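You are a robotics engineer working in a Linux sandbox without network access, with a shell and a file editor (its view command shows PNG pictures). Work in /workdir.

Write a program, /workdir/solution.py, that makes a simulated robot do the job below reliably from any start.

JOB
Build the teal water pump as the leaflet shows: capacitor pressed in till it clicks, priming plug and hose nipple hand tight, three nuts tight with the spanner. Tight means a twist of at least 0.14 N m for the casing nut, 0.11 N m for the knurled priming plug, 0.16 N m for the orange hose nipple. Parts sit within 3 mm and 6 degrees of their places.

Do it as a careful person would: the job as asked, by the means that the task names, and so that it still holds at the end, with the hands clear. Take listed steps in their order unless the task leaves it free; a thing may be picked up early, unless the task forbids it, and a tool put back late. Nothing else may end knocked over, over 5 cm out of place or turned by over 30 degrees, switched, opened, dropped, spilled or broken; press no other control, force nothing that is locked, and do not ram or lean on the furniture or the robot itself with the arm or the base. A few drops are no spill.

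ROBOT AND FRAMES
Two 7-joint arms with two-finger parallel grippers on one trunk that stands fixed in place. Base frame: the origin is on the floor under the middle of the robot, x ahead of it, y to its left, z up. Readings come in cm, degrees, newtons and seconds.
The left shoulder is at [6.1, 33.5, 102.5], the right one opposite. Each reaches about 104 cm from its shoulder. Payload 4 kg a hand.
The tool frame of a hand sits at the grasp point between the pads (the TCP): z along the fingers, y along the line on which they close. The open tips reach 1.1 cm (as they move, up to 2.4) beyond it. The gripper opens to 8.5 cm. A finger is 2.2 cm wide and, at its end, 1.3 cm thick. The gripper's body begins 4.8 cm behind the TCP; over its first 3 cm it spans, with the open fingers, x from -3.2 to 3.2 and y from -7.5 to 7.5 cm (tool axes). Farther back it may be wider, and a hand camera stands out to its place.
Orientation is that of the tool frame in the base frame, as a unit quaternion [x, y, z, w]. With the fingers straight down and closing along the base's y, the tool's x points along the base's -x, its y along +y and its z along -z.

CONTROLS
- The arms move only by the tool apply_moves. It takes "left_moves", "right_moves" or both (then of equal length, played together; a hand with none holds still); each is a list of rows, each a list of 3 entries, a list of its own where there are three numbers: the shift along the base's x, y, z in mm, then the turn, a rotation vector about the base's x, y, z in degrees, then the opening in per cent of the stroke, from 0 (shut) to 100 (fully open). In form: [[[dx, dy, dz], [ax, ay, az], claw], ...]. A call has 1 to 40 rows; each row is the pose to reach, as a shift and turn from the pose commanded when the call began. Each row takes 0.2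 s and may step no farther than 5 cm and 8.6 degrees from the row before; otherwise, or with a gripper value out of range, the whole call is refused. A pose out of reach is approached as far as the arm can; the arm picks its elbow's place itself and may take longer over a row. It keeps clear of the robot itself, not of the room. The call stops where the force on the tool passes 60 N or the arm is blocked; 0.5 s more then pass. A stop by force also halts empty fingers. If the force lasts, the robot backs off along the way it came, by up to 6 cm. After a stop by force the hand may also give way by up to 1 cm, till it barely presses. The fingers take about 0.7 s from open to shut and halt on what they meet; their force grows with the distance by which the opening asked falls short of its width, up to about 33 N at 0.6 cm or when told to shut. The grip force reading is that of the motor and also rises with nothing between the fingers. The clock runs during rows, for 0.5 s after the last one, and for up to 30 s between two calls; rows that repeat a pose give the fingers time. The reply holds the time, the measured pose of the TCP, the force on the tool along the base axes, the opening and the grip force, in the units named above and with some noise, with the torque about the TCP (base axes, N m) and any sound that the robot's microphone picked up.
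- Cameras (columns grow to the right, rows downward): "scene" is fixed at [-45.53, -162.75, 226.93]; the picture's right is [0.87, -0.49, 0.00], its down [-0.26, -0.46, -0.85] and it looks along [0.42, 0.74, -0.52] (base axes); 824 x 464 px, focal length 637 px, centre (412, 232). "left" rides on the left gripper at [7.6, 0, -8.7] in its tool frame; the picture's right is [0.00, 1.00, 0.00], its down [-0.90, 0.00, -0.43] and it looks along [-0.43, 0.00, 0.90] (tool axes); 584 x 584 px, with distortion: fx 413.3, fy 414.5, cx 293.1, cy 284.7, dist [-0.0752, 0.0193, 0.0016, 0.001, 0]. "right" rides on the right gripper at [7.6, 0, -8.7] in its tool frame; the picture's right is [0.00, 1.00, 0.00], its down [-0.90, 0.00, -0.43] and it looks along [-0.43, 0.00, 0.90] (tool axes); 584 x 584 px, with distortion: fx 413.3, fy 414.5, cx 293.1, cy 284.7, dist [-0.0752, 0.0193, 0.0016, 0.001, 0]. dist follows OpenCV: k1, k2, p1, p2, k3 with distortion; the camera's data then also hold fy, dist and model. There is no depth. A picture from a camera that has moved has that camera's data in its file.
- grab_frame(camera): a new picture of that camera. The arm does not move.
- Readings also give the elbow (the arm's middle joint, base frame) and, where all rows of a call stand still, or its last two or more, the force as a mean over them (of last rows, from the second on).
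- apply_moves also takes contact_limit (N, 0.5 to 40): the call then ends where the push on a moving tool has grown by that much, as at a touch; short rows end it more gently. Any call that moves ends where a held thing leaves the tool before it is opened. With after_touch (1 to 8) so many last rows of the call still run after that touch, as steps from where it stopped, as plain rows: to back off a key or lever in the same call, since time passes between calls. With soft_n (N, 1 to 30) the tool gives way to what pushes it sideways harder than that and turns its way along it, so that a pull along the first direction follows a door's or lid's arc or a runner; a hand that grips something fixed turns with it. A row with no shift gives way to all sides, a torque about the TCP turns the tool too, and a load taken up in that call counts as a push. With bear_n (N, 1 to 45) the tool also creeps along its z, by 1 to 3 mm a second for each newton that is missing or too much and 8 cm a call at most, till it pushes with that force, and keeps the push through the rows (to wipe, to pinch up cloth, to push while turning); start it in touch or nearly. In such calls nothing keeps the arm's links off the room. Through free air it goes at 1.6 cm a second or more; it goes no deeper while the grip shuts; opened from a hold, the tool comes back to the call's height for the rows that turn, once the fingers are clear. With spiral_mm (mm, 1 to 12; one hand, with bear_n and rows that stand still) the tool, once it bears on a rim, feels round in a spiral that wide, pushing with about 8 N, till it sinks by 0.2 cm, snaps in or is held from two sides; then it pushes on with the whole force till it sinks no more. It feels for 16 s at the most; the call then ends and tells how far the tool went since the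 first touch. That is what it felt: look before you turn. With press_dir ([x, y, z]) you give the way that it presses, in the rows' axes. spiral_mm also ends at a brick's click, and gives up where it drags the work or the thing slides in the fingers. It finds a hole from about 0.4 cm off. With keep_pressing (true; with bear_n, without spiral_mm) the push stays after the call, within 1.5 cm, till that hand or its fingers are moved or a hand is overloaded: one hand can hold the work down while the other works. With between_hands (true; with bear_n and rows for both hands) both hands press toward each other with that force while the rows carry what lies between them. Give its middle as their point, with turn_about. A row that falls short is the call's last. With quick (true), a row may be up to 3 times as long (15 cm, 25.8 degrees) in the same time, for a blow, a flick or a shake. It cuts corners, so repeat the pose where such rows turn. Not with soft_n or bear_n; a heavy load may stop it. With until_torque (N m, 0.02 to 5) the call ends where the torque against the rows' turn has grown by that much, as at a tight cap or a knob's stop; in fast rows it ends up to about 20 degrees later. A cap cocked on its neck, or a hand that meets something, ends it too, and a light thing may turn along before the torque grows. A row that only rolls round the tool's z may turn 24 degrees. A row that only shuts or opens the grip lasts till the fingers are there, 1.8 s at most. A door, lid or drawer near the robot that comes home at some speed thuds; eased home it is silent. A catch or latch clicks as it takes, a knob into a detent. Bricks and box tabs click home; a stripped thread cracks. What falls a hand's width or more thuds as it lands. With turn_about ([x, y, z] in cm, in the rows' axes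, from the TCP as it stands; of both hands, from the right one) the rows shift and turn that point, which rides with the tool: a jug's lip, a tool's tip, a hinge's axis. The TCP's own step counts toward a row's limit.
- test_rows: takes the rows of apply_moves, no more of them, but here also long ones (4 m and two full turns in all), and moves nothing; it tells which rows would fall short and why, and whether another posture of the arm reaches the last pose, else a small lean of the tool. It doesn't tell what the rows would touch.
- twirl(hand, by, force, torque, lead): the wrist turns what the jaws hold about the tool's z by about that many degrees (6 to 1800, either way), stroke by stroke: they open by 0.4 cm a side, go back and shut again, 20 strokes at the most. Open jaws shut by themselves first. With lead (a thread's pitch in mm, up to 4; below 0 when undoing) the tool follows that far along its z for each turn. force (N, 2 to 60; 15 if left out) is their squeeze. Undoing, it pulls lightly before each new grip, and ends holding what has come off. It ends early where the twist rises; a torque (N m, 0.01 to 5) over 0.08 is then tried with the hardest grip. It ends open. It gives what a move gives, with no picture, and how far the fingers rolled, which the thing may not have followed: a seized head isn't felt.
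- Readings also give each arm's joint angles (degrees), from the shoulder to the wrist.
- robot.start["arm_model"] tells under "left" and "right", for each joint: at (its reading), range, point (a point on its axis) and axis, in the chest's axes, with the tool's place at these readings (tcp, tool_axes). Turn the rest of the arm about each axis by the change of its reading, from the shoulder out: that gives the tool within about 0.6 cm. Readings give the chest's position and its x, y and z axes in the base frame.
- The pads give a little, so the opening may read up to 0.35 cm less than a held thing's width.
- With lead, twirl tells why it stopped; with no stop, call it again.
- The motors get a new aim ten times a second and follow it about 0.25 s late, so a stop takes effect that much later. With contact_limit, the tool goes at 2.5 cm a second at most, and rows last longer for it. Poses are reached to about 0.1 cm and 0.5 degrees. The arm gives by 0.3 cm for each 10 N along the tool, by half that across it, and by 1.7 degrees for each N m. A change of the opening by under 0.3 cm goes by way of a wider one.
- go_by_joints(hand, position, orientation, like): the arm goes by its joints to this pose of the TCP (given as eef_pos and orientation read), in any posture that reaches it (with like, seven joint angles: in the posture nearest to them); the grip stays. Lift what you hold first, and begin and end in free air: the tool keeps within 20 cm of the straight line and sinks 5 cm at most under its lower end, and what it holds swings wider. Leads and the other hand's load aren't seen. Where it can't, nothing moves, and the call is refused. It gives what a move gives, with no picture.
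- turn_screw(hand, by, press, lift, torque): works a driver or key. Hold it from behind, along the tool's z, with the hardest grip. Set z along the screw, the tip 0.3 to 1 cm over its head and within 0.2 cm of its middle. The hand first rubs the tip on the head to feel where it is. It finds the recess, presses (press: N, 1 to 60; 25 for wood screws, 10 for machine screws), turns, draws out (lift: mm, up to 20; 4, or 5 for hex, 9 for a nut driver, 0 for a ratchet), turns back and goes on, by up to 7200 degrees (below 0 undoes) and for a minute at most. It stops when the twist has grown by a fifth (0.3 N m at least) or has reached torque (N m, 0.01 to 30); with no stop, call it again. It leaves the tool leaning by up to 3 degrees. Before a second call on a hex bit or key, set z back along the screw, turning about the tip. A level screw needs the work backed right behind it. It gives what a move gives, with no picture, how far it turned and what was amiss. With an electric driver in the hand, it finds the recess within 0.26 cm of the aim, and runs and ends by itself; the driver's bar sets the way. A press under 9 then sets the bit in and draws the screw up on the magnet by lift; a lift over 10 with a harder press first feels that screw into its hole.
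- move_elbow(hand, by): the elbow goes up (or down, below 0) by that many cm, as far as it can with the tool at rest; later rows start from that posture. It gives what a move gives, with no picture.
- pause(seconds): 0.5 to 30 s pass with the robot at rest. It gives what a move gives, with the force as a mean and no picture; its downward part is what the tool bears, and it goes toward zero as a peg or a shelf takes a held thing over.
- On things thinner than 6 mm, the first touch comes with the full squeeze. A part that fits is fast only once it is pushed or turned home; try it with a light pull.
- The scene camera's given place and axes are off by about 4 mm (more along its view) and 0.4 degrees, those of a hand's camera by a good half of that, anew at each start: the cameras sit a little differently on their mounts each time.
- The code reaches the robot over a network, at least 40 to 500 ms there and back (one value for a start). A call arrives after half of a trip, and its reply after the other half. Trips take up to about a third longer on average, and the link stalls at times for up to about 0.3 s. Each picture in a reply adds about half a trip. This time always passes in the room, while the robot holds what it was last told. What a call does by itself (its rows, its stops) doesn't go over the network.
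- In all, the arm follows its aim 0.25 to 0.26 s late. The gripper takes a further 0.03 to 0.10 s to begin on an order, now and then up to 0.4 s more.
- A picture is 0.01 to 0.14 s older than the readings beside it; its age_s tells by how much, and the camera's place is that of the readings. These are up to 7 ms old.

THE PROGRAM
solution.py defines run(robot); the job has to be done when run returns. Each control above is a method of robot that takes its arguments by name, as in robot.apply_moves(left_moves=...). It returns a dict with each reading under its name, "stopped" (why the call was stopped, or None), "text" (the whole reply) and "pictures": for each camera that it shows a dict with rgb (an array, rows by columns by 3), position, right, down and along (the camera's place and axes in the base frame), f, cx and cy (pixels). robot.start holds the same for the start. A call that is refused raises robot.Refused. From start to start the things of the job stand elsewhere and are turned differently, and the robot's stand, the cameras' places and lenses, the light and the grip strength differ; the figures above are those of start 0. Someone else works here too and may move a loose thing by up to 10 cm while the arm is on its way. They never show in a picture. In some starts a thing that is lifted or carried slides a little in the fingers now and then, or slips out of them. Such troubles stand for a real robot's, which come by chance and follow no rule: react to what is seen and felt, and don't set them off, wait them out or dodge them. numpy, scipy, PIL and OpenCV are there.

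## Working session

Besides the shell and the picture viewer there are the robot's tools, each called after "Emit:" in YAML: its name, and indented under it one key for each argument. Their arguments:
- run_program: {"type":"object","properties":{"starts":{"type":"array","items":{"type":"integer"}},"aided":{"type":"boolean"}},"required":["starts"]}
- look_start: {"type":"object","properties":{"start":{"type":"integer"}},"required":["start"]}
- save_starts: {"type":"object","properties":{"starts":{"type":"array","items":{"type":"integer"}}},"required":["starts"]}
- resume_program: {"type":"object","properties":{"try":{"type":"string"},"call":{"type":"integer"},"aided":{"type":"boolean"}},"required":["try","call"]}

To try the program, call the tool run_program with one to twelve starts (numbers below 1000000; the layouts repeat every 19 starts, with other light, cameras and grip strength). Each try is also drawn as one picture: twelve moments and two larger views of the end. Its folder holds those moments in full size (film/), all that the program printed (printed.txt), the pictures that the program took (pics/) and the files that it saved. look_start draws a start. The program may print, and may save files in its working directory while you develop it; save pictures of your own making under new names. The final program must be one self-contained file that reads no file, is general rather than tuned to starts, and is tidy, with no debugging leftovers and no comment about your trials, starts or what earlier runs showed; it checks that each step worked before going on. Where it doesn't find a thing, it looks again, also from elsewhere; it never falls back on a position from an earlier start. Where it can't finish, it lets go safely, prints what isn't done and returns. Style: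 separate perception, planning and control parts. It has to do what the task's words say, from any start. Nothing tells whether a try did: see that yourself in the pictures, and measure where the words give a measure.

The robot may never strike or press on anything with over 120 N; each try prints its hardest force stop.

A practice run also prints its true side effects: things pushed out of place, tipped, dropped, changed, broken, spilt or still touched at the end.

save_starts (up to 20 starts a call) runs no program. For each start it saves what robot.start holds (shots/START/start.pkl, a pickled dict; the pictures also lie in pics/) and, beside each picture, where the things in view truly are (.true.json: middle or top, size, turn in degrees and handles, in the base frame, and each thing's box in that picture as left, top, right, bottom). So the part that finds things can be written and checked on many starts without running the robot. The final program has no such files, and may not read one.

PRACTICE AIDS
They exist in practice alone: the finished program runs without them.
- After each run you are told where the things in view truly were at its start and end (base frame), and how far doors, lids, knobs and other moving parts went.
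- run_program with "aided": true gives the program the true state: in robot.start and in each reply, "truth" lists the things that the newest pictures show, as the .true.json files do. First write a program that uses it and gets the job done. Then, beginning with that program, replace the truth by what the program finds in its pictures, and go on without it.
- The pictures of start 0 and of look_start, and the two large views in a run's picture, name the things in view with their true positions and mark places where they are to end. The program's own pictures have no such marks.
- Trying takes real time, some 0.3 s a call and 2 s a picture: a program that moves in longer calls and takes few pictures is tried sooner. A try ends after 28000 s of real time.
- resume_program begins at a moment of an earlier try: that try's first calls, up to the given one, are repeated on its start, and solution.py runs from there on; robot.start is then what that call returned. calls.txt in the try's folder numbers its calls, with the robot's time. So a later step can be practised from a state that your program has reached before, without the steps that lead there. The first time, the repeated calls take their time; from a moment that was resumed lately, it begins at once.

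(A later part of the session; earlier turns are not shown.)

```bash
cd /workdir && cat dev/src/40_plan* dev/src/50_arm*
```

```text
# ======================================================================================
# Planning
# ======================================================================================

CAMERA_AT = np.array([7.6, 0.0, -8.7])
CAMERA_LOOK = unit([-0.43, 0.0, 0.903])
LEVEL_TILT = 25.5           # at this lean of the hand its camera looks straight down
HAND_BODY = ((-3.8, 3.8), (-3.8, 3.8), (-14.0, -4.8))
HAND_CAMERA = ((5.0, 10.0), (-2.2, 2.2), (-11.5, -7.5))
WRIST_BACK = 30.95
WRIST_REACH = 72.3


def view_pose(target, distance, yaw=0.0, tilt=LEVEL_TILT):
    """The hand's pose from which its camera looks at a point."""
    axes = hand_axes(yaw, tilt)
    return frame(target - axes @ (distance * CAMERA_LOOK + CAMERA_AT), axes)


@dataclass
class Grip:
    """Where the fingers take a part: its width there, and the height of the tips' lowest corner."""
    width: float
    low: float
    tilt: float = 0.0
    depth: float = 0.4      # how far behind the tips the pads cross the part's axis
    spare: float = 1.6      # how much wider the fingers open to reach round it
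    offset: tuple = (0, 0)  # of the fingers from the part's axis: toward the camera, and to the left
    yaw: float = 0.0        # of the hand on the part
    period: float = 0.0     # the turn after which the same grip fits again; 0 for any

    def pose(self, foot, yaw, tilt=None):
        tilt = self.tilt if tilt is None else tilt
        axes = hand_axes(yaw, tilt)
        height = self.low + self.depth * np.cos(np.radians(tilt)) + 1.1 * np.sin(np.radians(abs(tilt)))
        point = foot + turn(UP, yaw) @ [*self.offset, height]
        return frame(point - axes[:, 2] * (tip_reach(self.width) - self.depth), axes)

    def yaws(self, pose):
        if not self.period:
            return np.arange(-90.0, 91.0, 5.0)
        return wrap(yaw_of(pose) + self.yaw + np.arange(0, 360, self.period))


@dataclass
class Seat:
    """Where a part goes, in the housing's frame."""
    part: Part
    grip: Grip
    foot: np.ndarray        # where its foot ends
    entry: float            # the height of its foot where it begins to go on
    period: float = 0.0     # the turn after which it fits again; 0 for any
    look: Part = None       # how the pump looks from then on, if that changes
    reach: float = 0.0      # if not 0, the height down to which its foot is carried
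    slack: float = 0.3      # how far short of that it may stop
    twist: float = 0.0      # for a screwed fitting, the torque to give it


CUP_GRIP = Grip(3.68, 3.9, 28, 0.95, 1.8)
SPANNER_GRIP = Grip(1.35, -0.3, spare=1.05, offset=(-7.6, 0), yaw=180, period=360)

CAPACITOR_SEAT = Seat(CAPACITOR, Grip(3.0, 3.1, 25, 1.1), CUP * [1, 1, 0] + UP * 4.3, CUP[2])
ROTOR_SEAT = Seat(ROTOR, Grip(1.2, 9.4, 28, 1.6, 2.0), UP * 3.0, 9.8)
BEARING_SEAT = Seat(BEARING, Grip(3.2, 0.15), UP * 11.2, SHAFT_TOP)
SHIELD_SEAT = Seat(SHIELD, Grip(4.15, 2.13), UP * 10.8, SHAFT_TOP, 120, SHIELDED)
GASKET_SEAT = Seat(GASKET, Grip(1.0, -0.45, spare=0.7, offset=(0, -4.0), yaw=-90, period=360),
                   UP * 12.4, 13.9, look=GASKETED, reach=14.15)
SEAL_SEAT = Seat(SEAL, Grip(2.4, 0.3), UP * 13.4, SHAFT_TOP)
IMPELLER_SEAT = Seat(IMPELLER, Grip(5.85, 0.08, spare=1.35, yaw=-6.5, period=60), UP * 14.8, SHAFT_TOP, 360)
CASING_SEAT = Seat(CASING, Grip(3.5, 4.55, 22, 0.55), UP * 12.58, STUD_TOP + 0.15, 360, CLOSED)
PLUG_SEAT = Seat(PLUG, Grip(2.2, 1.05), PLUG_PORT + UP * 11.8, 17.55, reach=17.3, slack=0.17, twist=0.17)
NIPPLE_SEAT = Seat(NIPPLE, Grip(3.3, 1.2), NIPPLE_PORT + UP * 11.78, 18.75, reach=18.45, slack=0.17, twist=0.23)

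NUT_FOOT = 13.58
NUT_SEATS = {angle: Seat(NUT, Grip(1.3, 0.1, spare=1.0, period=60), polar(STUD_CIRCLE, angle, NUT_FOOT),
                         STUD_TOP, 180, reach=14.33, slack=0.22) for angle in STUD_ANGLES}
NUT_OFFSET = 0.6            # the pads stand this far outward of a nut that they turn, to clear the casing
NUT_STROKE = 60.0
NUT_STROKES = 36            # from the start of the thread to the seat
NUT_SHUT, NUT_LOOSE = 0.9, 1.9
NUT_TWIST = 0.26
SPANNER_PLAY = 12.0         # how far the spanner turns on a nut that is already tight
SPANNER_ROOM = {0.0: (-80, 112), 120.0: (-112, 112), -120.0: (-112, 80)}   # from a stud's outward line
FITTING_LEAD = 0.17

STACKING_PLACE = upright((73.5, 30.3, 0), 0.0)
SCREWING_PLACE = upright((69.9, 36.5, 0), -66.0)
PARKING_PLACE = np.array([52.0, 30.0, 28.0])
TOW_PIVOT = np.array([1.7, 0.0, 0.0])
TOW_TURN = 36.0


def clearance(pose, opening, obstacles):
    """How far the hand stays from things given as points with all below them solid."""
    boxes = [*finger_boxes(opening), HAND_BODY, HAND_CAMERA]
    hand = place(pose, np.vstack([box_points(box, 4) for box in boxes]))
    apart = hand[:, None] - obstacles[np.linalg.norm((obstacles - pose[:3, 3])[:, :2], axis=1) < 14]
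    return float(np.maximum(np.linalg.norm(apart[..., :2], axis=2), apart[..., 2]).min(initial=9.0))


def choose_grasp(kinematics, grip, pose, obstacles, goal=None, period=0.0, shun=()):
    """The hand's yaw and lean for taking a part, so that it can also be brought to a goal.

    shun: yaws at which the fingers have met something.
    """
    foot, options = pose[:3, 3], []
    heading = kinematics.heading(foot) if period else max(0.0, kinematics.heading(foot))
    for lean in (0, 6, 12, 20):
        tilt = grip.tilt + lean
        for yaw in grip.yaws(pose):
            grasp = grip.pose(foot, yaw, tilt)
            poses = [raised(grasp, 4)]
            cost = 2000 * lean + wrap(yaw - heading * bool(tilt)) ** 2
            if goal is not None and period:
                carried = upright(goal[:3, 3], yaw_of(pose) + wrap(yaw_of(goal) - yaw_of(pose), period))
                poses.append(raised(carried @ inverse(pose) @ grasp, 3))
                cost += yaw_of(poses[1]) ** 2
            if all(kinematics.reaches(p) and abs(yaw_of(p)) < 125 for p in poses):
                cost += 1e5 * max(0.0, 0.6 - clearance(grasp, grip.width + grip.spare, obstacles))
                cost += 1e4 * sum(abs(wrap(yaw - other, 180)) < 30 for other in shun)
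                options.append((cost, yaw, tilt))
        if options and min(options)[0] < 2000 * (lean + 6):
            break
    if not options:
        raise Failed("it lies out of the arm's reach")
    return min(options)[1:]


def standoff(pose, distance):
    """A pose short of another from which the camera sees past the held part."""
    yaw = yaw_of(pose)
    back = shifted(pose, polar(-distance, yaw, 1.5))
    return turned(back, -15 if lean_of(pose) > 168 else 0, back[:3, 3], polar(1, yaw + 90))


def arc(pose, centre, start, end, rows, opening):
    """Waypoints that turn the hand about an upright axis."""
    return [(turned(pose, start + (end - start) * (k + 1) / rows, centre), opening) for k in range(rows)]


def nut_hand(centre, outward):
    """The hand's pose at the start of a stroke on a nut, with its tips just over the casing's ear."""
    grip = Grip(1.3, NUT_FOOT + 0.16, offset=(NUT_OFFSET if abs(wrap(outward)) < 90 else -NUT_OFFSET, 0))
    return grip.pose(centre, wrap(outward, 180) + NUT_STROKE / 2)


def nut_stroke(start, centre, done=0.0, rows=3):
    """Waypoints that turn a nut, with a light push onto its thread."""
    return arc(raised(start, -0.04), centre, -done, -NUT_STROKE, rows, NUT_SHUT)


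def nut_regrip(start, centre):
    """Waypoints that open the fingers, turn them back and shut them on the next pair of flats."""
    back = arc(start, centre, -NUT_STROKE, 0, 3, NUT_LOOSE)
    return [(nut_stroke(start, centre)[-1][0], NUT_LOOSE), *back, back[-1], (start, NUT_SHUT)]


def tow_path(start, goal):
    """Poses of the pump while it is drawn by its cup like a trailer: swivel, roll, swivel."""
    goal = upright([*goal[:2, 3], start[2, 3]], yaw_of(goal))
    first, last = place(start, TOW_PIVOT), place(goal, TOW_PIVOT)
    heading = yaw_of(start) + wrap(bearing_of(first - last) - yaw_of(start), 180)
    corners = [start, goal]
    if abs(place(inverse(start), last)[1]) > 1.6:
        corners[1:1] = [upright(pivot - turn(UP, heading) @ TOW_PIVOT, heading) for pivot in (first, last)]
    poses = []
    for a, b in zip(corners, corners[1:]):
        count = 1 + int(np.linalg.norm(place(b, CUP) - place(a, CUP)) / 0.5)
        poses += [between(a, b, (k + 1) / count) for k in range(count)]
    return list(itertools.takewhile(lambda p: abs(wrap(yaw_of(p) - yaw_of(start))) <= TOW_TURN, poses))[:37]


def stands_at(pump, goal):
    """Whether the pump stands near enough to a working place."""
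    x, y = (pump - goal)[:2, 3]
    return -0.8 < x < 0.7 and abs(y) < 2.2 and abs(wrap(yaw_of(pump) - yaw_of(goal))) < 5.5


def spanner_sweep(kinematics, pump, angle):
    """The directions of the handle, first and last, between which a nut can be turned."""
    outward = yaw_of(pump) + angle
    centre = place(pump, polar(STUD_CIRCLE, angle, STUD_TOP + 1.0))
    low, high = SPANNER_ROOM[angle]
    runs = [[]]
    for handle in outward + np.arange(high, low - 1, -2.0):
        pose = SPANNER_GRIP.pose(centre, handle + 180)
        if kinematics.reaches(pose) and abs(yaw_of(pose)) < 106:
            runs[-1].append(handle)
        elif runs[-1]:
            runs.append([])
    handles = max(runs, key=len)
    if len(handles) < 31:
        raise Failed("there is no room for the spanner")
    sweeps = [(handles[k], handles[min(k + 35, len(handles) - 1)]) for k in range(max(1, len(handles) - 35))]
    return min(sweeps, key=lambda sweep: abs(wrap(np.mean(sweep) + 180)))


def between(start, end, share):
    rotation = Rotation.from_rotvec(turn_between(start, end) * share, degrees=True).as_matrix()
    return frame(start[:3, 3] + share * (end[:3, 3] - start[:3, 3]), rotation @ start[:3, :3])


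class Kinematics:
    """The arm's chain of joints, to choose postures with the elbow up and inboard."""

    def __init__(self, model, chest):
        self.rest, self.range = np.array(model["at"]), np.array(model["range"])
        self.points, self.axes = np.array(model["point"]) + chest, unit(model["axis"])
        self.tool = frame(np.array(model["tcp"]) + chest, np.array(model["tool_axes"]).T)
        self.shoulder = self.points[1]

    def forward(self, angles):
        rotations = Rotation.from_rotvec(self.axes * (angles - self.rest)[:, None], degrees=True).as_matrix()
        link, points, axes = np.eye(4), [], []
        for point, axis, rotation in zip(self.points, self.axes, rotations):
            points.append(place(link, point))
            axes.append(link[:3, :3] @ axis)
            link = link @ frame(point - rotation @ point, rotation)
        return link @ self.tool, np.array(points), np.array(axes)

    def correction(self, angles, pose, joints):
        """The least change of some joints that brings the tool to a pose, and the miss before it."""
        tool, points, axes = self.forward(angles)
        miss = np.r_[pose[:3, 3] - tool[:3, 3], 30 * np.radians(turn_between(tool, pose))]
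        jacobian = np.c_[np.cross(axes, tool[:3, 3] - points), 30 * axes].T * joints
        step = np.degrees(jacobian.T @ np.linalg.solve(jacobian @ jacobian.T + 2 * np.eye(6), miss))
        return step * min(1, 20 / (np.abs(step).max() + 1e-9)), np.abs(miss).max()

    def solve(self, pose, swivel):
        angles = np.array([0, 45, swivel, 60, 0, 60, np.clip(-yaw_of(pose), -165, 165)], float)
        for _ in range(80):
            step, miss = self.correction(angles, pose, np.arange(7) != 2)
            if miss < 0.05:
                return angles
            angles = np.clip(angles + step, self.range[:, 0] + 2, self.range[:, 1] - 2)
        return None

    def elbow_swing(self, angles, poses):
        """How far the elbow gets outboard of the shoulder while the tool goes through the poses."""
        here, points, _ = self.forward(angles)
        widest = points[3, 1]
        for pose in poses:
            count = 1 + int(np.linalg.norm(turn_between(here, pose)) / 5 + np.linalg.norm((pose - here)[:3, 3]) / 2)
            for k in range(count):
                angles = angles + self.correction(angles, between(here, pose, (k + 1) / count), 1)[0]
            here = pose
            widest = max(widest, self.forward(angles)[1][3, 1])
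        return widest - self.shoulder[1]

    def posture(self, pose, ahead=()):
        """Joint angles for a pose that keep the elbow inboard, also through the poses ahead."""
        for swivel in range(10, 80, 10):
            angles = self.solve(pose, swivel)
            if angles is not None and self.elbow_swing(angles, ahead) < 3.0:
                return angles
        return None

    def stretch(self, pose):
        return float(np.linalg.norm(place(pose, [0, 0, -WRIST_BACK]) - self.shoulder))

    def reaches(self, pose):
        return self.stretch(pose) < WRIST_REACH

    def heading(self, point):
        return bearing_of(point - self.shoulder)

    def within_reach(self, pose):
        """The pose, drawn toward the shoulder on its level as far as needed."""
        while not self.reaches(pose):
            pose = shifted(pose, polar(-0.2, self.heading(pose[:3, 3])))
        return pose


# ======================================================================================
# Control
# ======================================================================================

STROKE = 8.5
ELBOW_ROOM = 8.0


class Arm:
    """The left arm, moved by absolute poses."""

    def __init__(self, robot):
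        self.robot = robot
        self.kinematics = Kinematics(robot.start["arm_model"]["left"],
                                     np.array(robot.start["chest position"]))
        self.mount = np.eye(4)
        self.opening = STROKE
        self.heard = ""
        self.load = 0.0
        self.read(robot.start)
        self.aim = self.pose

    def read(self, reply):
        self.reply = reply
        self.pose = frame(reply["left_eef_pos"], Rotation.from_quat(reply["left_orientation"]).as_matrix())
        self.width = reply["left_width"]
        self.angles = np.array(reply["left_joint angles"])
        self.force = np.array(reply.get("left_mean force", reply["left_force"]))
        self.torque = np.array(reply["left_wrist_torque"])
        self.stopped = reply["stopped"]
        self.heard += reply["text"]
        return self.stopped

    def call(self, control, goal=None, **arguments):
        """Runs a control, keeps track of the commanded pose, and notices a lost load."""
        stopped = self.read(getattr(self.robot, control)(**arguments))
        if goal is not None and stopped and "row's line" in stopped:
            way = goal[:3, 3] - self.aim[:3, 3]
            share = (self.pose - self.aim)[:3, 3] @ way / max(way @ way, 1e-9)
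            self.aim = between(self.aim, goal, np.clip(share, 0, 1))
        elif goal is not None and not stopped and np.linalg.norm((goal - self.pose)[:3, 3]) < 1.0:
            self.aim = goal
        elif control != "pause":
            self.aim = self.pose
        if self.load and (self.width < 0.6 * self.load or "left the tool" in (stopped or "")):
            self.load = 0.0
            raise Dropped("it slipped out of the fingers")
        return stopped

    def play(self, steps, **options):
        """Runs rows given as (shift, turn, opening) from the commanded pose."""
        rows = [[[float(v) for v in np.multiply(shift, 10)], [float(v) for v in rotation],
                 float(np.clip(100 * opening / STROKE, 0, 100))] for shift, rotation, opening in steps]
        poses = [frame(self.aim[:3, 3] + shift,
                       Rotation.from_rotvec(rotation, degrees=True).as_matrix() @ self.aim[:3, :3])
                 for shift, rotation, _ in steps]
        room = max(ELBOW_ROOM, self.kinematics.elbow_swing(self.angles, []) + 2)
        if self.kinematics.elbow_swing(self.angles, poses) > room:
            raise Failed("the elbow would swing out too far")
        self.opening = steps[-1][2]
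        return self.call("apply_moves", poses[-1], left_moves=rows, **options)

    def step(self, shift=(0, 0, 0), rotation=(0, 0, 0), pace=3.0, spin=6.0, hold=0, opening=None, **options):
        """Shifts and turns the hand in a straight line, by at most pace and spin a row."""
        shift, rotation = np.array(shift, float), np.array(rotation, float)
        opening = self.opening if opening is None else opening
        count = int(np.ceil(max(np.linalg.norm(shift) / pace, np.linalg.norm(rotation) / spin, 1e-6)))
        count = min(count, 40 - hold)
        shares = [min(1, (k + 1) / count) for k in range(count + hold)]
        return self.play([(shift * s, rotation * s, opening) for s in shares], **options)

    def move(self, pose, **options):
        return self.step(pose[:3, 3] - self.aim[:3, 3], turn_between(self.aim, pose), **options)

    def follow(self, waypoints, **options):
        """Runs through (pose, opening) pairs, one to a row."""
        return self.play([(pose[:3, 3] - self.aim[:3, 3], turn_between(self.aim, pose), opening)
                          for pose, opening in waypoints], **options)

    def orbit(self, centre, angle, hold=0):
        """Turns the hand about an upright axis."""
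        waypoints = arc(self.aim, centre, 0, angle, 1 + int(abs(angle) / 6), self.opening)
        return self.follow(waypoints + waypoints[-1:] * hold)

    def settle(self, pose, within=0.04, tries=6):
        """Moves to a pose and works off the error that the joints' friction leaves."""
        self.move(pose, pace=1.5, hold=3)
        for _ in range(tries):
            miss, twist = pose[:3, 3] - self.pose[:3, 3], turn_between(self.pose, pose)
            if self.stopped or (np.linalg.norm(miss * [1, 1, 0.5]) < within and np.linalg.norm(twist) < 0.4):
                break
            self.step(0.6 * miss, twist if np.linalg.norm(twist) > 0.3 else 0 * twist, hold=3)

    def swing(self, pose, ahead=()):
        """Goes to a pose in free air by the joints, which also renews the posture."""
        angles = self.kinematics.posture(pose, ahead)
        if angles is None:
            raise Failed("a place is out of the arm's reach")
        if self.call("go_by_joints", pose, hand="left", position=pose[:3, 3].tolist(), like=angles.tolist(),
                     orientation=Rotation.from_matrix(pose[:3, :3]).as_quat().tolist()):
            raise Failed("the arm met something on its way")

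    def travel(self, pose, clear, ahead=()):
        """Goes up to the clear height, across, and down to the pose."""
        def aloft(at):
            return self.kinematics.within_reach(raised(at, max(0.0, clear - at[2, 3])))

        if self.pose[2, 3] < clear - 0.5:
            self.move(aloft(self.pose))
        self.swing(aloft(pose), [pose, *ahead])
        if np.linalg.norm(self.pose[:3, 3] - pose[:3, 3]) > 0.3:
            self.move(pose, pace=0.5, contact_limit=12)
        if self.stopped:
            raise Failed("the hand met something on its way")

    def lower(self, depth, force, pace=0.1):
        """Goes straight down; tells whether it touched something."""
        return self.step(-UP * depth, pace=pace, contact_limit=force)

    def feel(self, force):
        """Presses down, feels round in a small spiral for the way in, and pushes on."""
        row = [[0, 0, 0], [0, 0, 0], 100 * self.opening / STROKE]
        self.call("apply_moves", left_moves=[row] * 3, bear_n=force, spiral_mm=2.5, press_dir=[0, 0, -1])

    def grip(self, opening):
        self.load = 0.0
        self.step(opening=opening, hold=1)
        return self.width

    def twist(self, centre):
        """The torque with which the hand turns a thing clockwise about an upright axis."""
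        return float(self.torque[2] + np.cross(self.pose[:3, 3] - centre, self.force)[2] / 100)

    def wait(self, seconds=0.5):
        self.call("pause", seconds=seconds)

    def look(self):
        self.wait()
        picture = self.robot.grab_frame(camera="left")["pictures"]["left"]
        return View(picture, self.pose, self.width, self.mount)
```

```bash
cd /workdir && sed -n 1,330p dev/src/60_job.py
```

```text
# ======================================================================================
# The job
# ======================================================================================

BENCH_GUESS = 74.0
WORK_AREA = (46.0, 91.0, -4.0, 62.0)
LEVEL_VIEWS = ((54, 42, 36, 0, 25), (70, 44, 36, 0, 25), (68, 14, 36, 0, 25), (52, 14, 32, 0, 25))
SLANTED_VIEWS = ((66, 24, 37, -65, 15), (60, 30, 37, 0, 0), (66, 30, 37, 60, 15), (76, 32, 34, 0, 55))
LOOSE = (HOUSING, CASING, SHIELD, GASKET, IMPELLER, ROTOR, SPANNER, BEARING, NIPPLE, CAPACITOR, SEAL, PLUG)
LIKELY = 0.3                # an outline's score that confirms a thing where it is expected


@dataclass(eq=False)
class Thing:
    """A loose part: where it was last seen lying and, while it is carried, its pose in the hand."""
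    part: Part
    pose: np.ndarray = None
    held: np.ndarray = None
    near: np.ndarray = None     # where it was lost from sight
    home: np.ndarray = None     # where it was first taken from
    shun: tuple = ()            # yaws of the hand at which the fingers met something beside it


class Job:
    def __init__(self, robot):
        self.arm = Arm(robot)
        self.bench = BENCH_GUESS
        self.things = [Thing(part) for part in (*LOOSE, NUT, NUT, NUT)]
        self.pump = None
        self.look = HOUSING             # how the pump looks by now
        self.height = ROTOR.rest + ROTOR.height
        self.carried = None
        self.key = 0.0                  # the turn of the shaft's flat in the housing
        self.strokes = 0                # made on the nut in work
        self.spanner_turns = []

    # ---------------------------------------------------------------- finding things

    def thing(self, part):
        return next(thing for thing in self.things if thing.part is part)

    def clear(self, hang=2.6):
        """The height at which the tool passes over everything with so much hanging below it."""
        return self.bench + self.height + 1.5 + hang

    def sweep(self, stations):
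        views = []
        for x, y, distance, yaw, tilt in stations:
            pose = view_pose(np.array([x, y, self.bench]), distance, yaw, tilt)
            self.arm.travel(self.arm.kinematics.within_reach(pose), self.clear())
            views.append(self.arm.look())
        return views

    def taken(self, thing):
        places = [(other.pose, other.part.radius) for other in self.things
                  if other is not thing and other.pose is not None]
        return places + ([] if self.pump is None else [(self.pump, 5.0)])

    def obstacles(self, thing):
        """Points on top of everything but one thing."""
        others = [(other.part, other.pose) for other in self.things if other is not thing and other.pose is not None]
        others += [(self.look, self.pump), (CAPACITOR, self.pump @ frame(CAPACITOR_SEAT.foot))]
        return np.vstack([place(pose, part.outline.points) for part, pose in others])

    def survey(self):
        """Calibrates the camera and finds the bench and the parts on it."""
        arm = self.arm
        arm.robot.go_by_joints(hand="right", position=[37, -35, 108], orientation=[0, 1, 0, 0])
        level = self.sweep(LEVEL_VIEWS)
        arm.mount = calibrate(level + self.sweep(SLANTED_VIEWS))
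        for view in level:
            view.correct(arm.mount)
        heights = []
        for thing in self.things:
            found = detect(level, thing.part, self.bench + thing.part.rest, WORK_AREA, self.taken(thing), rise=0.3)
            if found and found[0][1] > thing.part.sure:
                thing.pose = found[0][0]
                heights.append(thing.pose[2, 3] - thing.part.rest)
        if not heights:
            raise Failed("no part of the pump is to be seen")
        self.bench = float(np.median(heights))
        for thing in self.things:
            if thing.pose is not None:
                thing.pose[2, 3] = self.bench + thing.part.rest
        housing = self.thing(HOUSING)
        if housing.pose is None:
            self.search(housing)
        self.pump = housing.pose
        self.things.remove(housing)

    def find_in(self, views, thing, area):
        """Looks for a thing on its holder and on the bare bench."""
        found = [item for rest in {thing.part.rest, 0.0}
                 for item in detect(views, thing.part, self.bench + rest, area, self.taken(thing))]
        pose, score = max(found, key=lambda item: item[1], default=(None, 0.0))
        if score > thing.part.sure:
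            thing.pose = pose
        return score > thing.part.sure

    def search(self, thing):
        """Looks for a thing round where it was lost, then all over the bench from above and from the sides."""
        arm = self.arm
        arm.grip(STROKE)
        if thing.near is not None:
            pose = view_pose(np.r_[thing.near[:2, 3], self.bench], 28)
            arm.travel(arm.kinematics.within_reach(pose), self.clear())
            if self.find_in([arm.look()], thing, around(thing.near, 13.0)):
                return
        for stations in (LEVEL_VIEWS, SLANTED_VIEWS):
            if self.find_in(self.sweep(stations), thing, WORK_AREA):
                return
        raise Failed(f"the {thing.part.name} is not to be found")

    def lose(self, thing, near):
        thing.pose, thing.near, thing.shun = None, near, ()

    def spot(self, thing):
        """Renews a thing's pose from close by."""
        view, was, part = self.arm.look(), thing.pose, thing.part
        found = detect([view], part, was[2, 3], around(was, 1.0), count=2)
        if found and found[0][1] > LIKELY:
            pose = found[0][0]
            spin = wrap(yaw_of(pose) - yaw_of(was), part.period) if part.period else 0.0
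            thing.pose = upright(pose[:3, 3], yaw_of(was) + spin)
            if gap(pose, was) < 0.6:
                return view
        else:
            self.lose(thing, was)
        raise Failed("it was not where it had been")

    def sight_pump(self, view):
        """Renews the pump's pose from a picture; if it isn't where it was, finds it anew."""
        if self.carried:
            view = past(view, self.carried.part, self.carried.held)
        pose, score = refine([view], self.look.outline, self.pump, (0.4, 0.4, 0, 0, 0, 3))
        if score < LIKELY:
            self.find_pump()
            raise Failed("the pump was not where it had been")
        self.pump = pose

    def find_pump(self):
        arm = self.arm
        for yaw, distance in ((0, 22), (-30, 28), (30, 28)):
            pose = view_pose(self.pump[:3, 3] + UP * self.height, distance, yaw)
            if self.carried:
                pose = shifted(pose, polar(-8.0, yaw))
            arm.travel(arm.kinematics.within_reach(pose), self.clear(self.hang()))
            view = arm.look()
            found = detect([view], self.look, self.bench, around(self.pump, 13.0), count=3)
            if found and found[0][1] > LIKELY:
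                pose = found[0][0]
                options = [turned(pose, a, pose[:3, 3]) for a in np.arange(0, 360, self.look.period)]
                pose = min(options, key=lambda option: abs(wrap(yaw_of(option) - yaw_of(self.pump))))
                self.pump = refine([view], self.look.outline, pose, (0.3, 0.3, 0, 0, 0, 2))[0]
                return
        raise Failed("the pump is not to be found")

    def overview(self):
        """A picture of the pump from straight above, between the open fingers."""
        pose = view_pose(self.pump[:3, 3] + UP * self.height, 17, yaw_of(self.pump) / 2)
        self.arm.travel(pose, self.clear())
        self.arm.grip(STROKE)
        return self.arm.look()

    # ---------------------------------------------------------------- handling

    def hang(self):
        """How far below the tool point the fingers or their load reach."""
        return max(2.6, -(self.arm.pose[:3, :3] @ self.carried.held[:3, 3])[2]) if self.carried else 2.6

    def fetch(self, thing, grip, goal=None, period=0.0):
        """Takes a thing up from where it lies, with a grip that will also do at a goal."""
        arm, part = self.arm, thing.part
        if thing.pose is None:
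            self.search(thing)
        if part is IMPELLER:
            self.find_flat(thing)
        if abs(thing.pose[2, 3] - self.bench - part.rest) > 0.2:
            grip = replace(grip, low=max(grip.low, 0.05))
        yaw, tilt = choose_grasp(arm.kinematics, grip, thing.pose, self.obstacles(thing), goal, period, thing.shun)
        if not part.period:
            thing.pose = upright(thing.pose[:3, 3], yaw - grip.yaw)
        on_part = inverse(thing.pose) @ grip.pose(thing.pose[:3, 3], yaw, tilt)
        above = max(0.0, part.height - grip.low) + 0.8
        arm.travel(arm.kinematics.within_reach(raised(thing.pose @ on_part, above + 2.7)), self.clear(),
                   [thing.pose @ on_part])
        arm.grip(grip.width + grip.spare)
        self.spot(thing)
        grasp = thing.pose @ on_part
        arm.move(raised(grasp, above), pace=0.5, contact_limit=6)
        if arm.stopped or arm.move(grasp, pace=0.25, contact_limit=5) or arm.pose[2, 3] > grasp[2, 3] + 0.25:
            thing.shun += (yaw,)
            raise Failed("the fingers met something")
        arm.settle(grasp, 0.06, 2)
        if abs(arm.grip(0.0) - grip.width) > 0.4:
            arm.grip(grip.width + grip.spare)
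            raise Failed("the fingers did not close on it")
        thing.held, self.carried, arm.load = inverse(arm.pose) @ thing.pose, thing, arm.width
        if thing.home is None:
            thing.home = thing.pose
        arm.step(UP * 3.0, pace=1.0)
        self.check_hold(arm.look())

    def check_hold(self, view):
        thing = self.carried
        held, score = in_hand(view, thing.part, thing.held)
        if score > 0.2:
            thing.held = held

    def holding(self, pose):
        """The hand's pose that gives the carried thing this pose."""
        return pose @ inverse(self.carried.held)

    def foot_height(self):
        """Of the carried thing, over the bench."""
        return (self.arm.pose @ self.carried.held)[2, 3] - self.bench

    def release(self):
        self.carried = None
        self.arm.grip(self.arm.width + 0.7)

    def part_with(self):
        """Notes that the carried thing is no longer in the hand, and where that was."""
        self.lose(self.carried, self.arm.pose @ self.carried.held)
        self.carried, self.arm.load = None, 0.0

    def withdraw(self):
        """Takes the hand straight up, off whatever it is at."""
        arm = self.arm
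        rise = np.clip(self.clear(self.hang()) - arm.pose[2, 3], 0.0, 25.0)
        if rise > 0.5:
            arm.move(arm.kinematics.within_reach(raised(arm.aim, min(rise, 4.0))), pace=1.5)

    def put_back(self):
        """Sets the carried thing down where it was first taken from."""
        arm, thing = self.arm, self.carried
        arm.travel(arm.kinematics.within_reach(self.holding(raised(thing.home, 3.0))), self.clear(self.hang()))
        self.check_hold(arm.look())
        arm.settle(self.holding(raised(thing.home, 1.2)), 0.06, 3)
        arm.lower(1.2 if thing.part is SPANNER else 1.5, 5)
        self.release()
        thing.pose = thing.home
        self.withdraw()

    def attempt(self, label, action, *arguments, tries=7):
        """Runs a step, and again after a mishap; every other time with a fresh grip."""
        for count in range(tries):
            try:
                if count:
                    self.withdraw()
                    if self.carried and count % 2 == 0:
                        self.put_back()
                return action(*arguments)
            except (Failed, self.arm.robot.Refused) as trouble:
                print(f"{label}: {trouble}")
                if isinstance(trouble, Dropped):
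                    self.part_with()
        raise Failed(label)

    # ---------------------------------------------------------------- moving the pump

    def tow(self, goal):
        """Draws the pump by its cup to where the hand can work on it from straight above."""
        arm = self.arm
        for _ in range(5):
            if stands_at(self.pump, goal):
                return
            if self.carried:
                self.put_back()
            route = tow_path(self.pump, goal)
            lag = np.clip(-0.15 * (yaw_of(self.pump) + yaw_of(route[-1])), -15, 15)

            def at_cup(pump):
                return CUP_GRIP.pose(place(pump, CUP * [1, 1, 0]), yaw_of(pump) + lag)

            ahead = [at_cup(pump) for pump in (self.pump, *route[::4], route[-1])]
            arm.travel(ahead[0] @ frame((0, 0, -7)), self.clear(), ahead)
            arm.grip(CUP_GRIP.width + CUP_GRIP.spare)
            self.sight_pump(arm.look())
            route = tow_path(self.pump, goal)
            if arm.move(at_cup(self.pump), pace=0.5, contact_limit=10):
                raise Failed("the fingers met something at the cup")
            if abs(arm.grip(0.0) - CUP_GRIP.width) < 0.4:
                arm.follow([(at_cup(pump), 0.0) for pump in route + route[-1:] * 2])
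                self.pump = route[-1]
            arm.grip(CUP_GRIP.width + CUP_GRIP.spare)
            self.find_pump()
        raise Failed("the pump doesn't follow to its working place")

    # ---------------------------------------------------------------- stacking

    def bring(self, seat, key):
        """Carries a part over its seat; gives its pose there for a height of its foot.

        key: its turn in the housing, if that matters.
        """
        arm, part = self.arm, seat.part
        yaw = yaw_of(arm.pose @ self.carried.held)
        if seat.period:
            in_fingers = yaw - yaw_of(arm.pose)
            yaw = in_fingers + wrap(yaw_of(self.pump) + key - in_fingers, seat.period)
        else:
            yaw = np.clip(yaw, -20, 20)
        yaw -= yaw_of(self.pump)

        def above(height):
            return self.pump @ upright([*seat.foot[:2], height], yaw)

        passing = self.height + 0.8
        ahead = [self.holding(above(passing)), self.holding(above(seat.foot[2]))]
        if self.look is CLOSED:
            self.find_pump()
            arm.travel(self.holding(above(seat.entry + 2.5)), self.clear(self.hang()), ahead[1:])
        else:
            arm.travel(standoff(ahead[0], 5.0 + part.radius), self.clear(self.hang()), ahead)
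            view = arm.look()
            self.sight_pump(view)
            self.check_hold(view)
            arm.move(self.holding(above(passing)))
        view = arm.look()
        self.check_hold(view)
        if part is NUT:
            self.sight_stud(view, above(STUD_TOP))
        return above

    def set_on(self, seat, key=0.0):
        """Brings the carried part to the pump and lowers it into its seat."""
        arm, above = self.arm, self.bring(seat, key)
        depth = seat.reach or seat.foot[2]
        arm.move(self.holding(above(seat.entry + 1.0)), pace=1.5)
```

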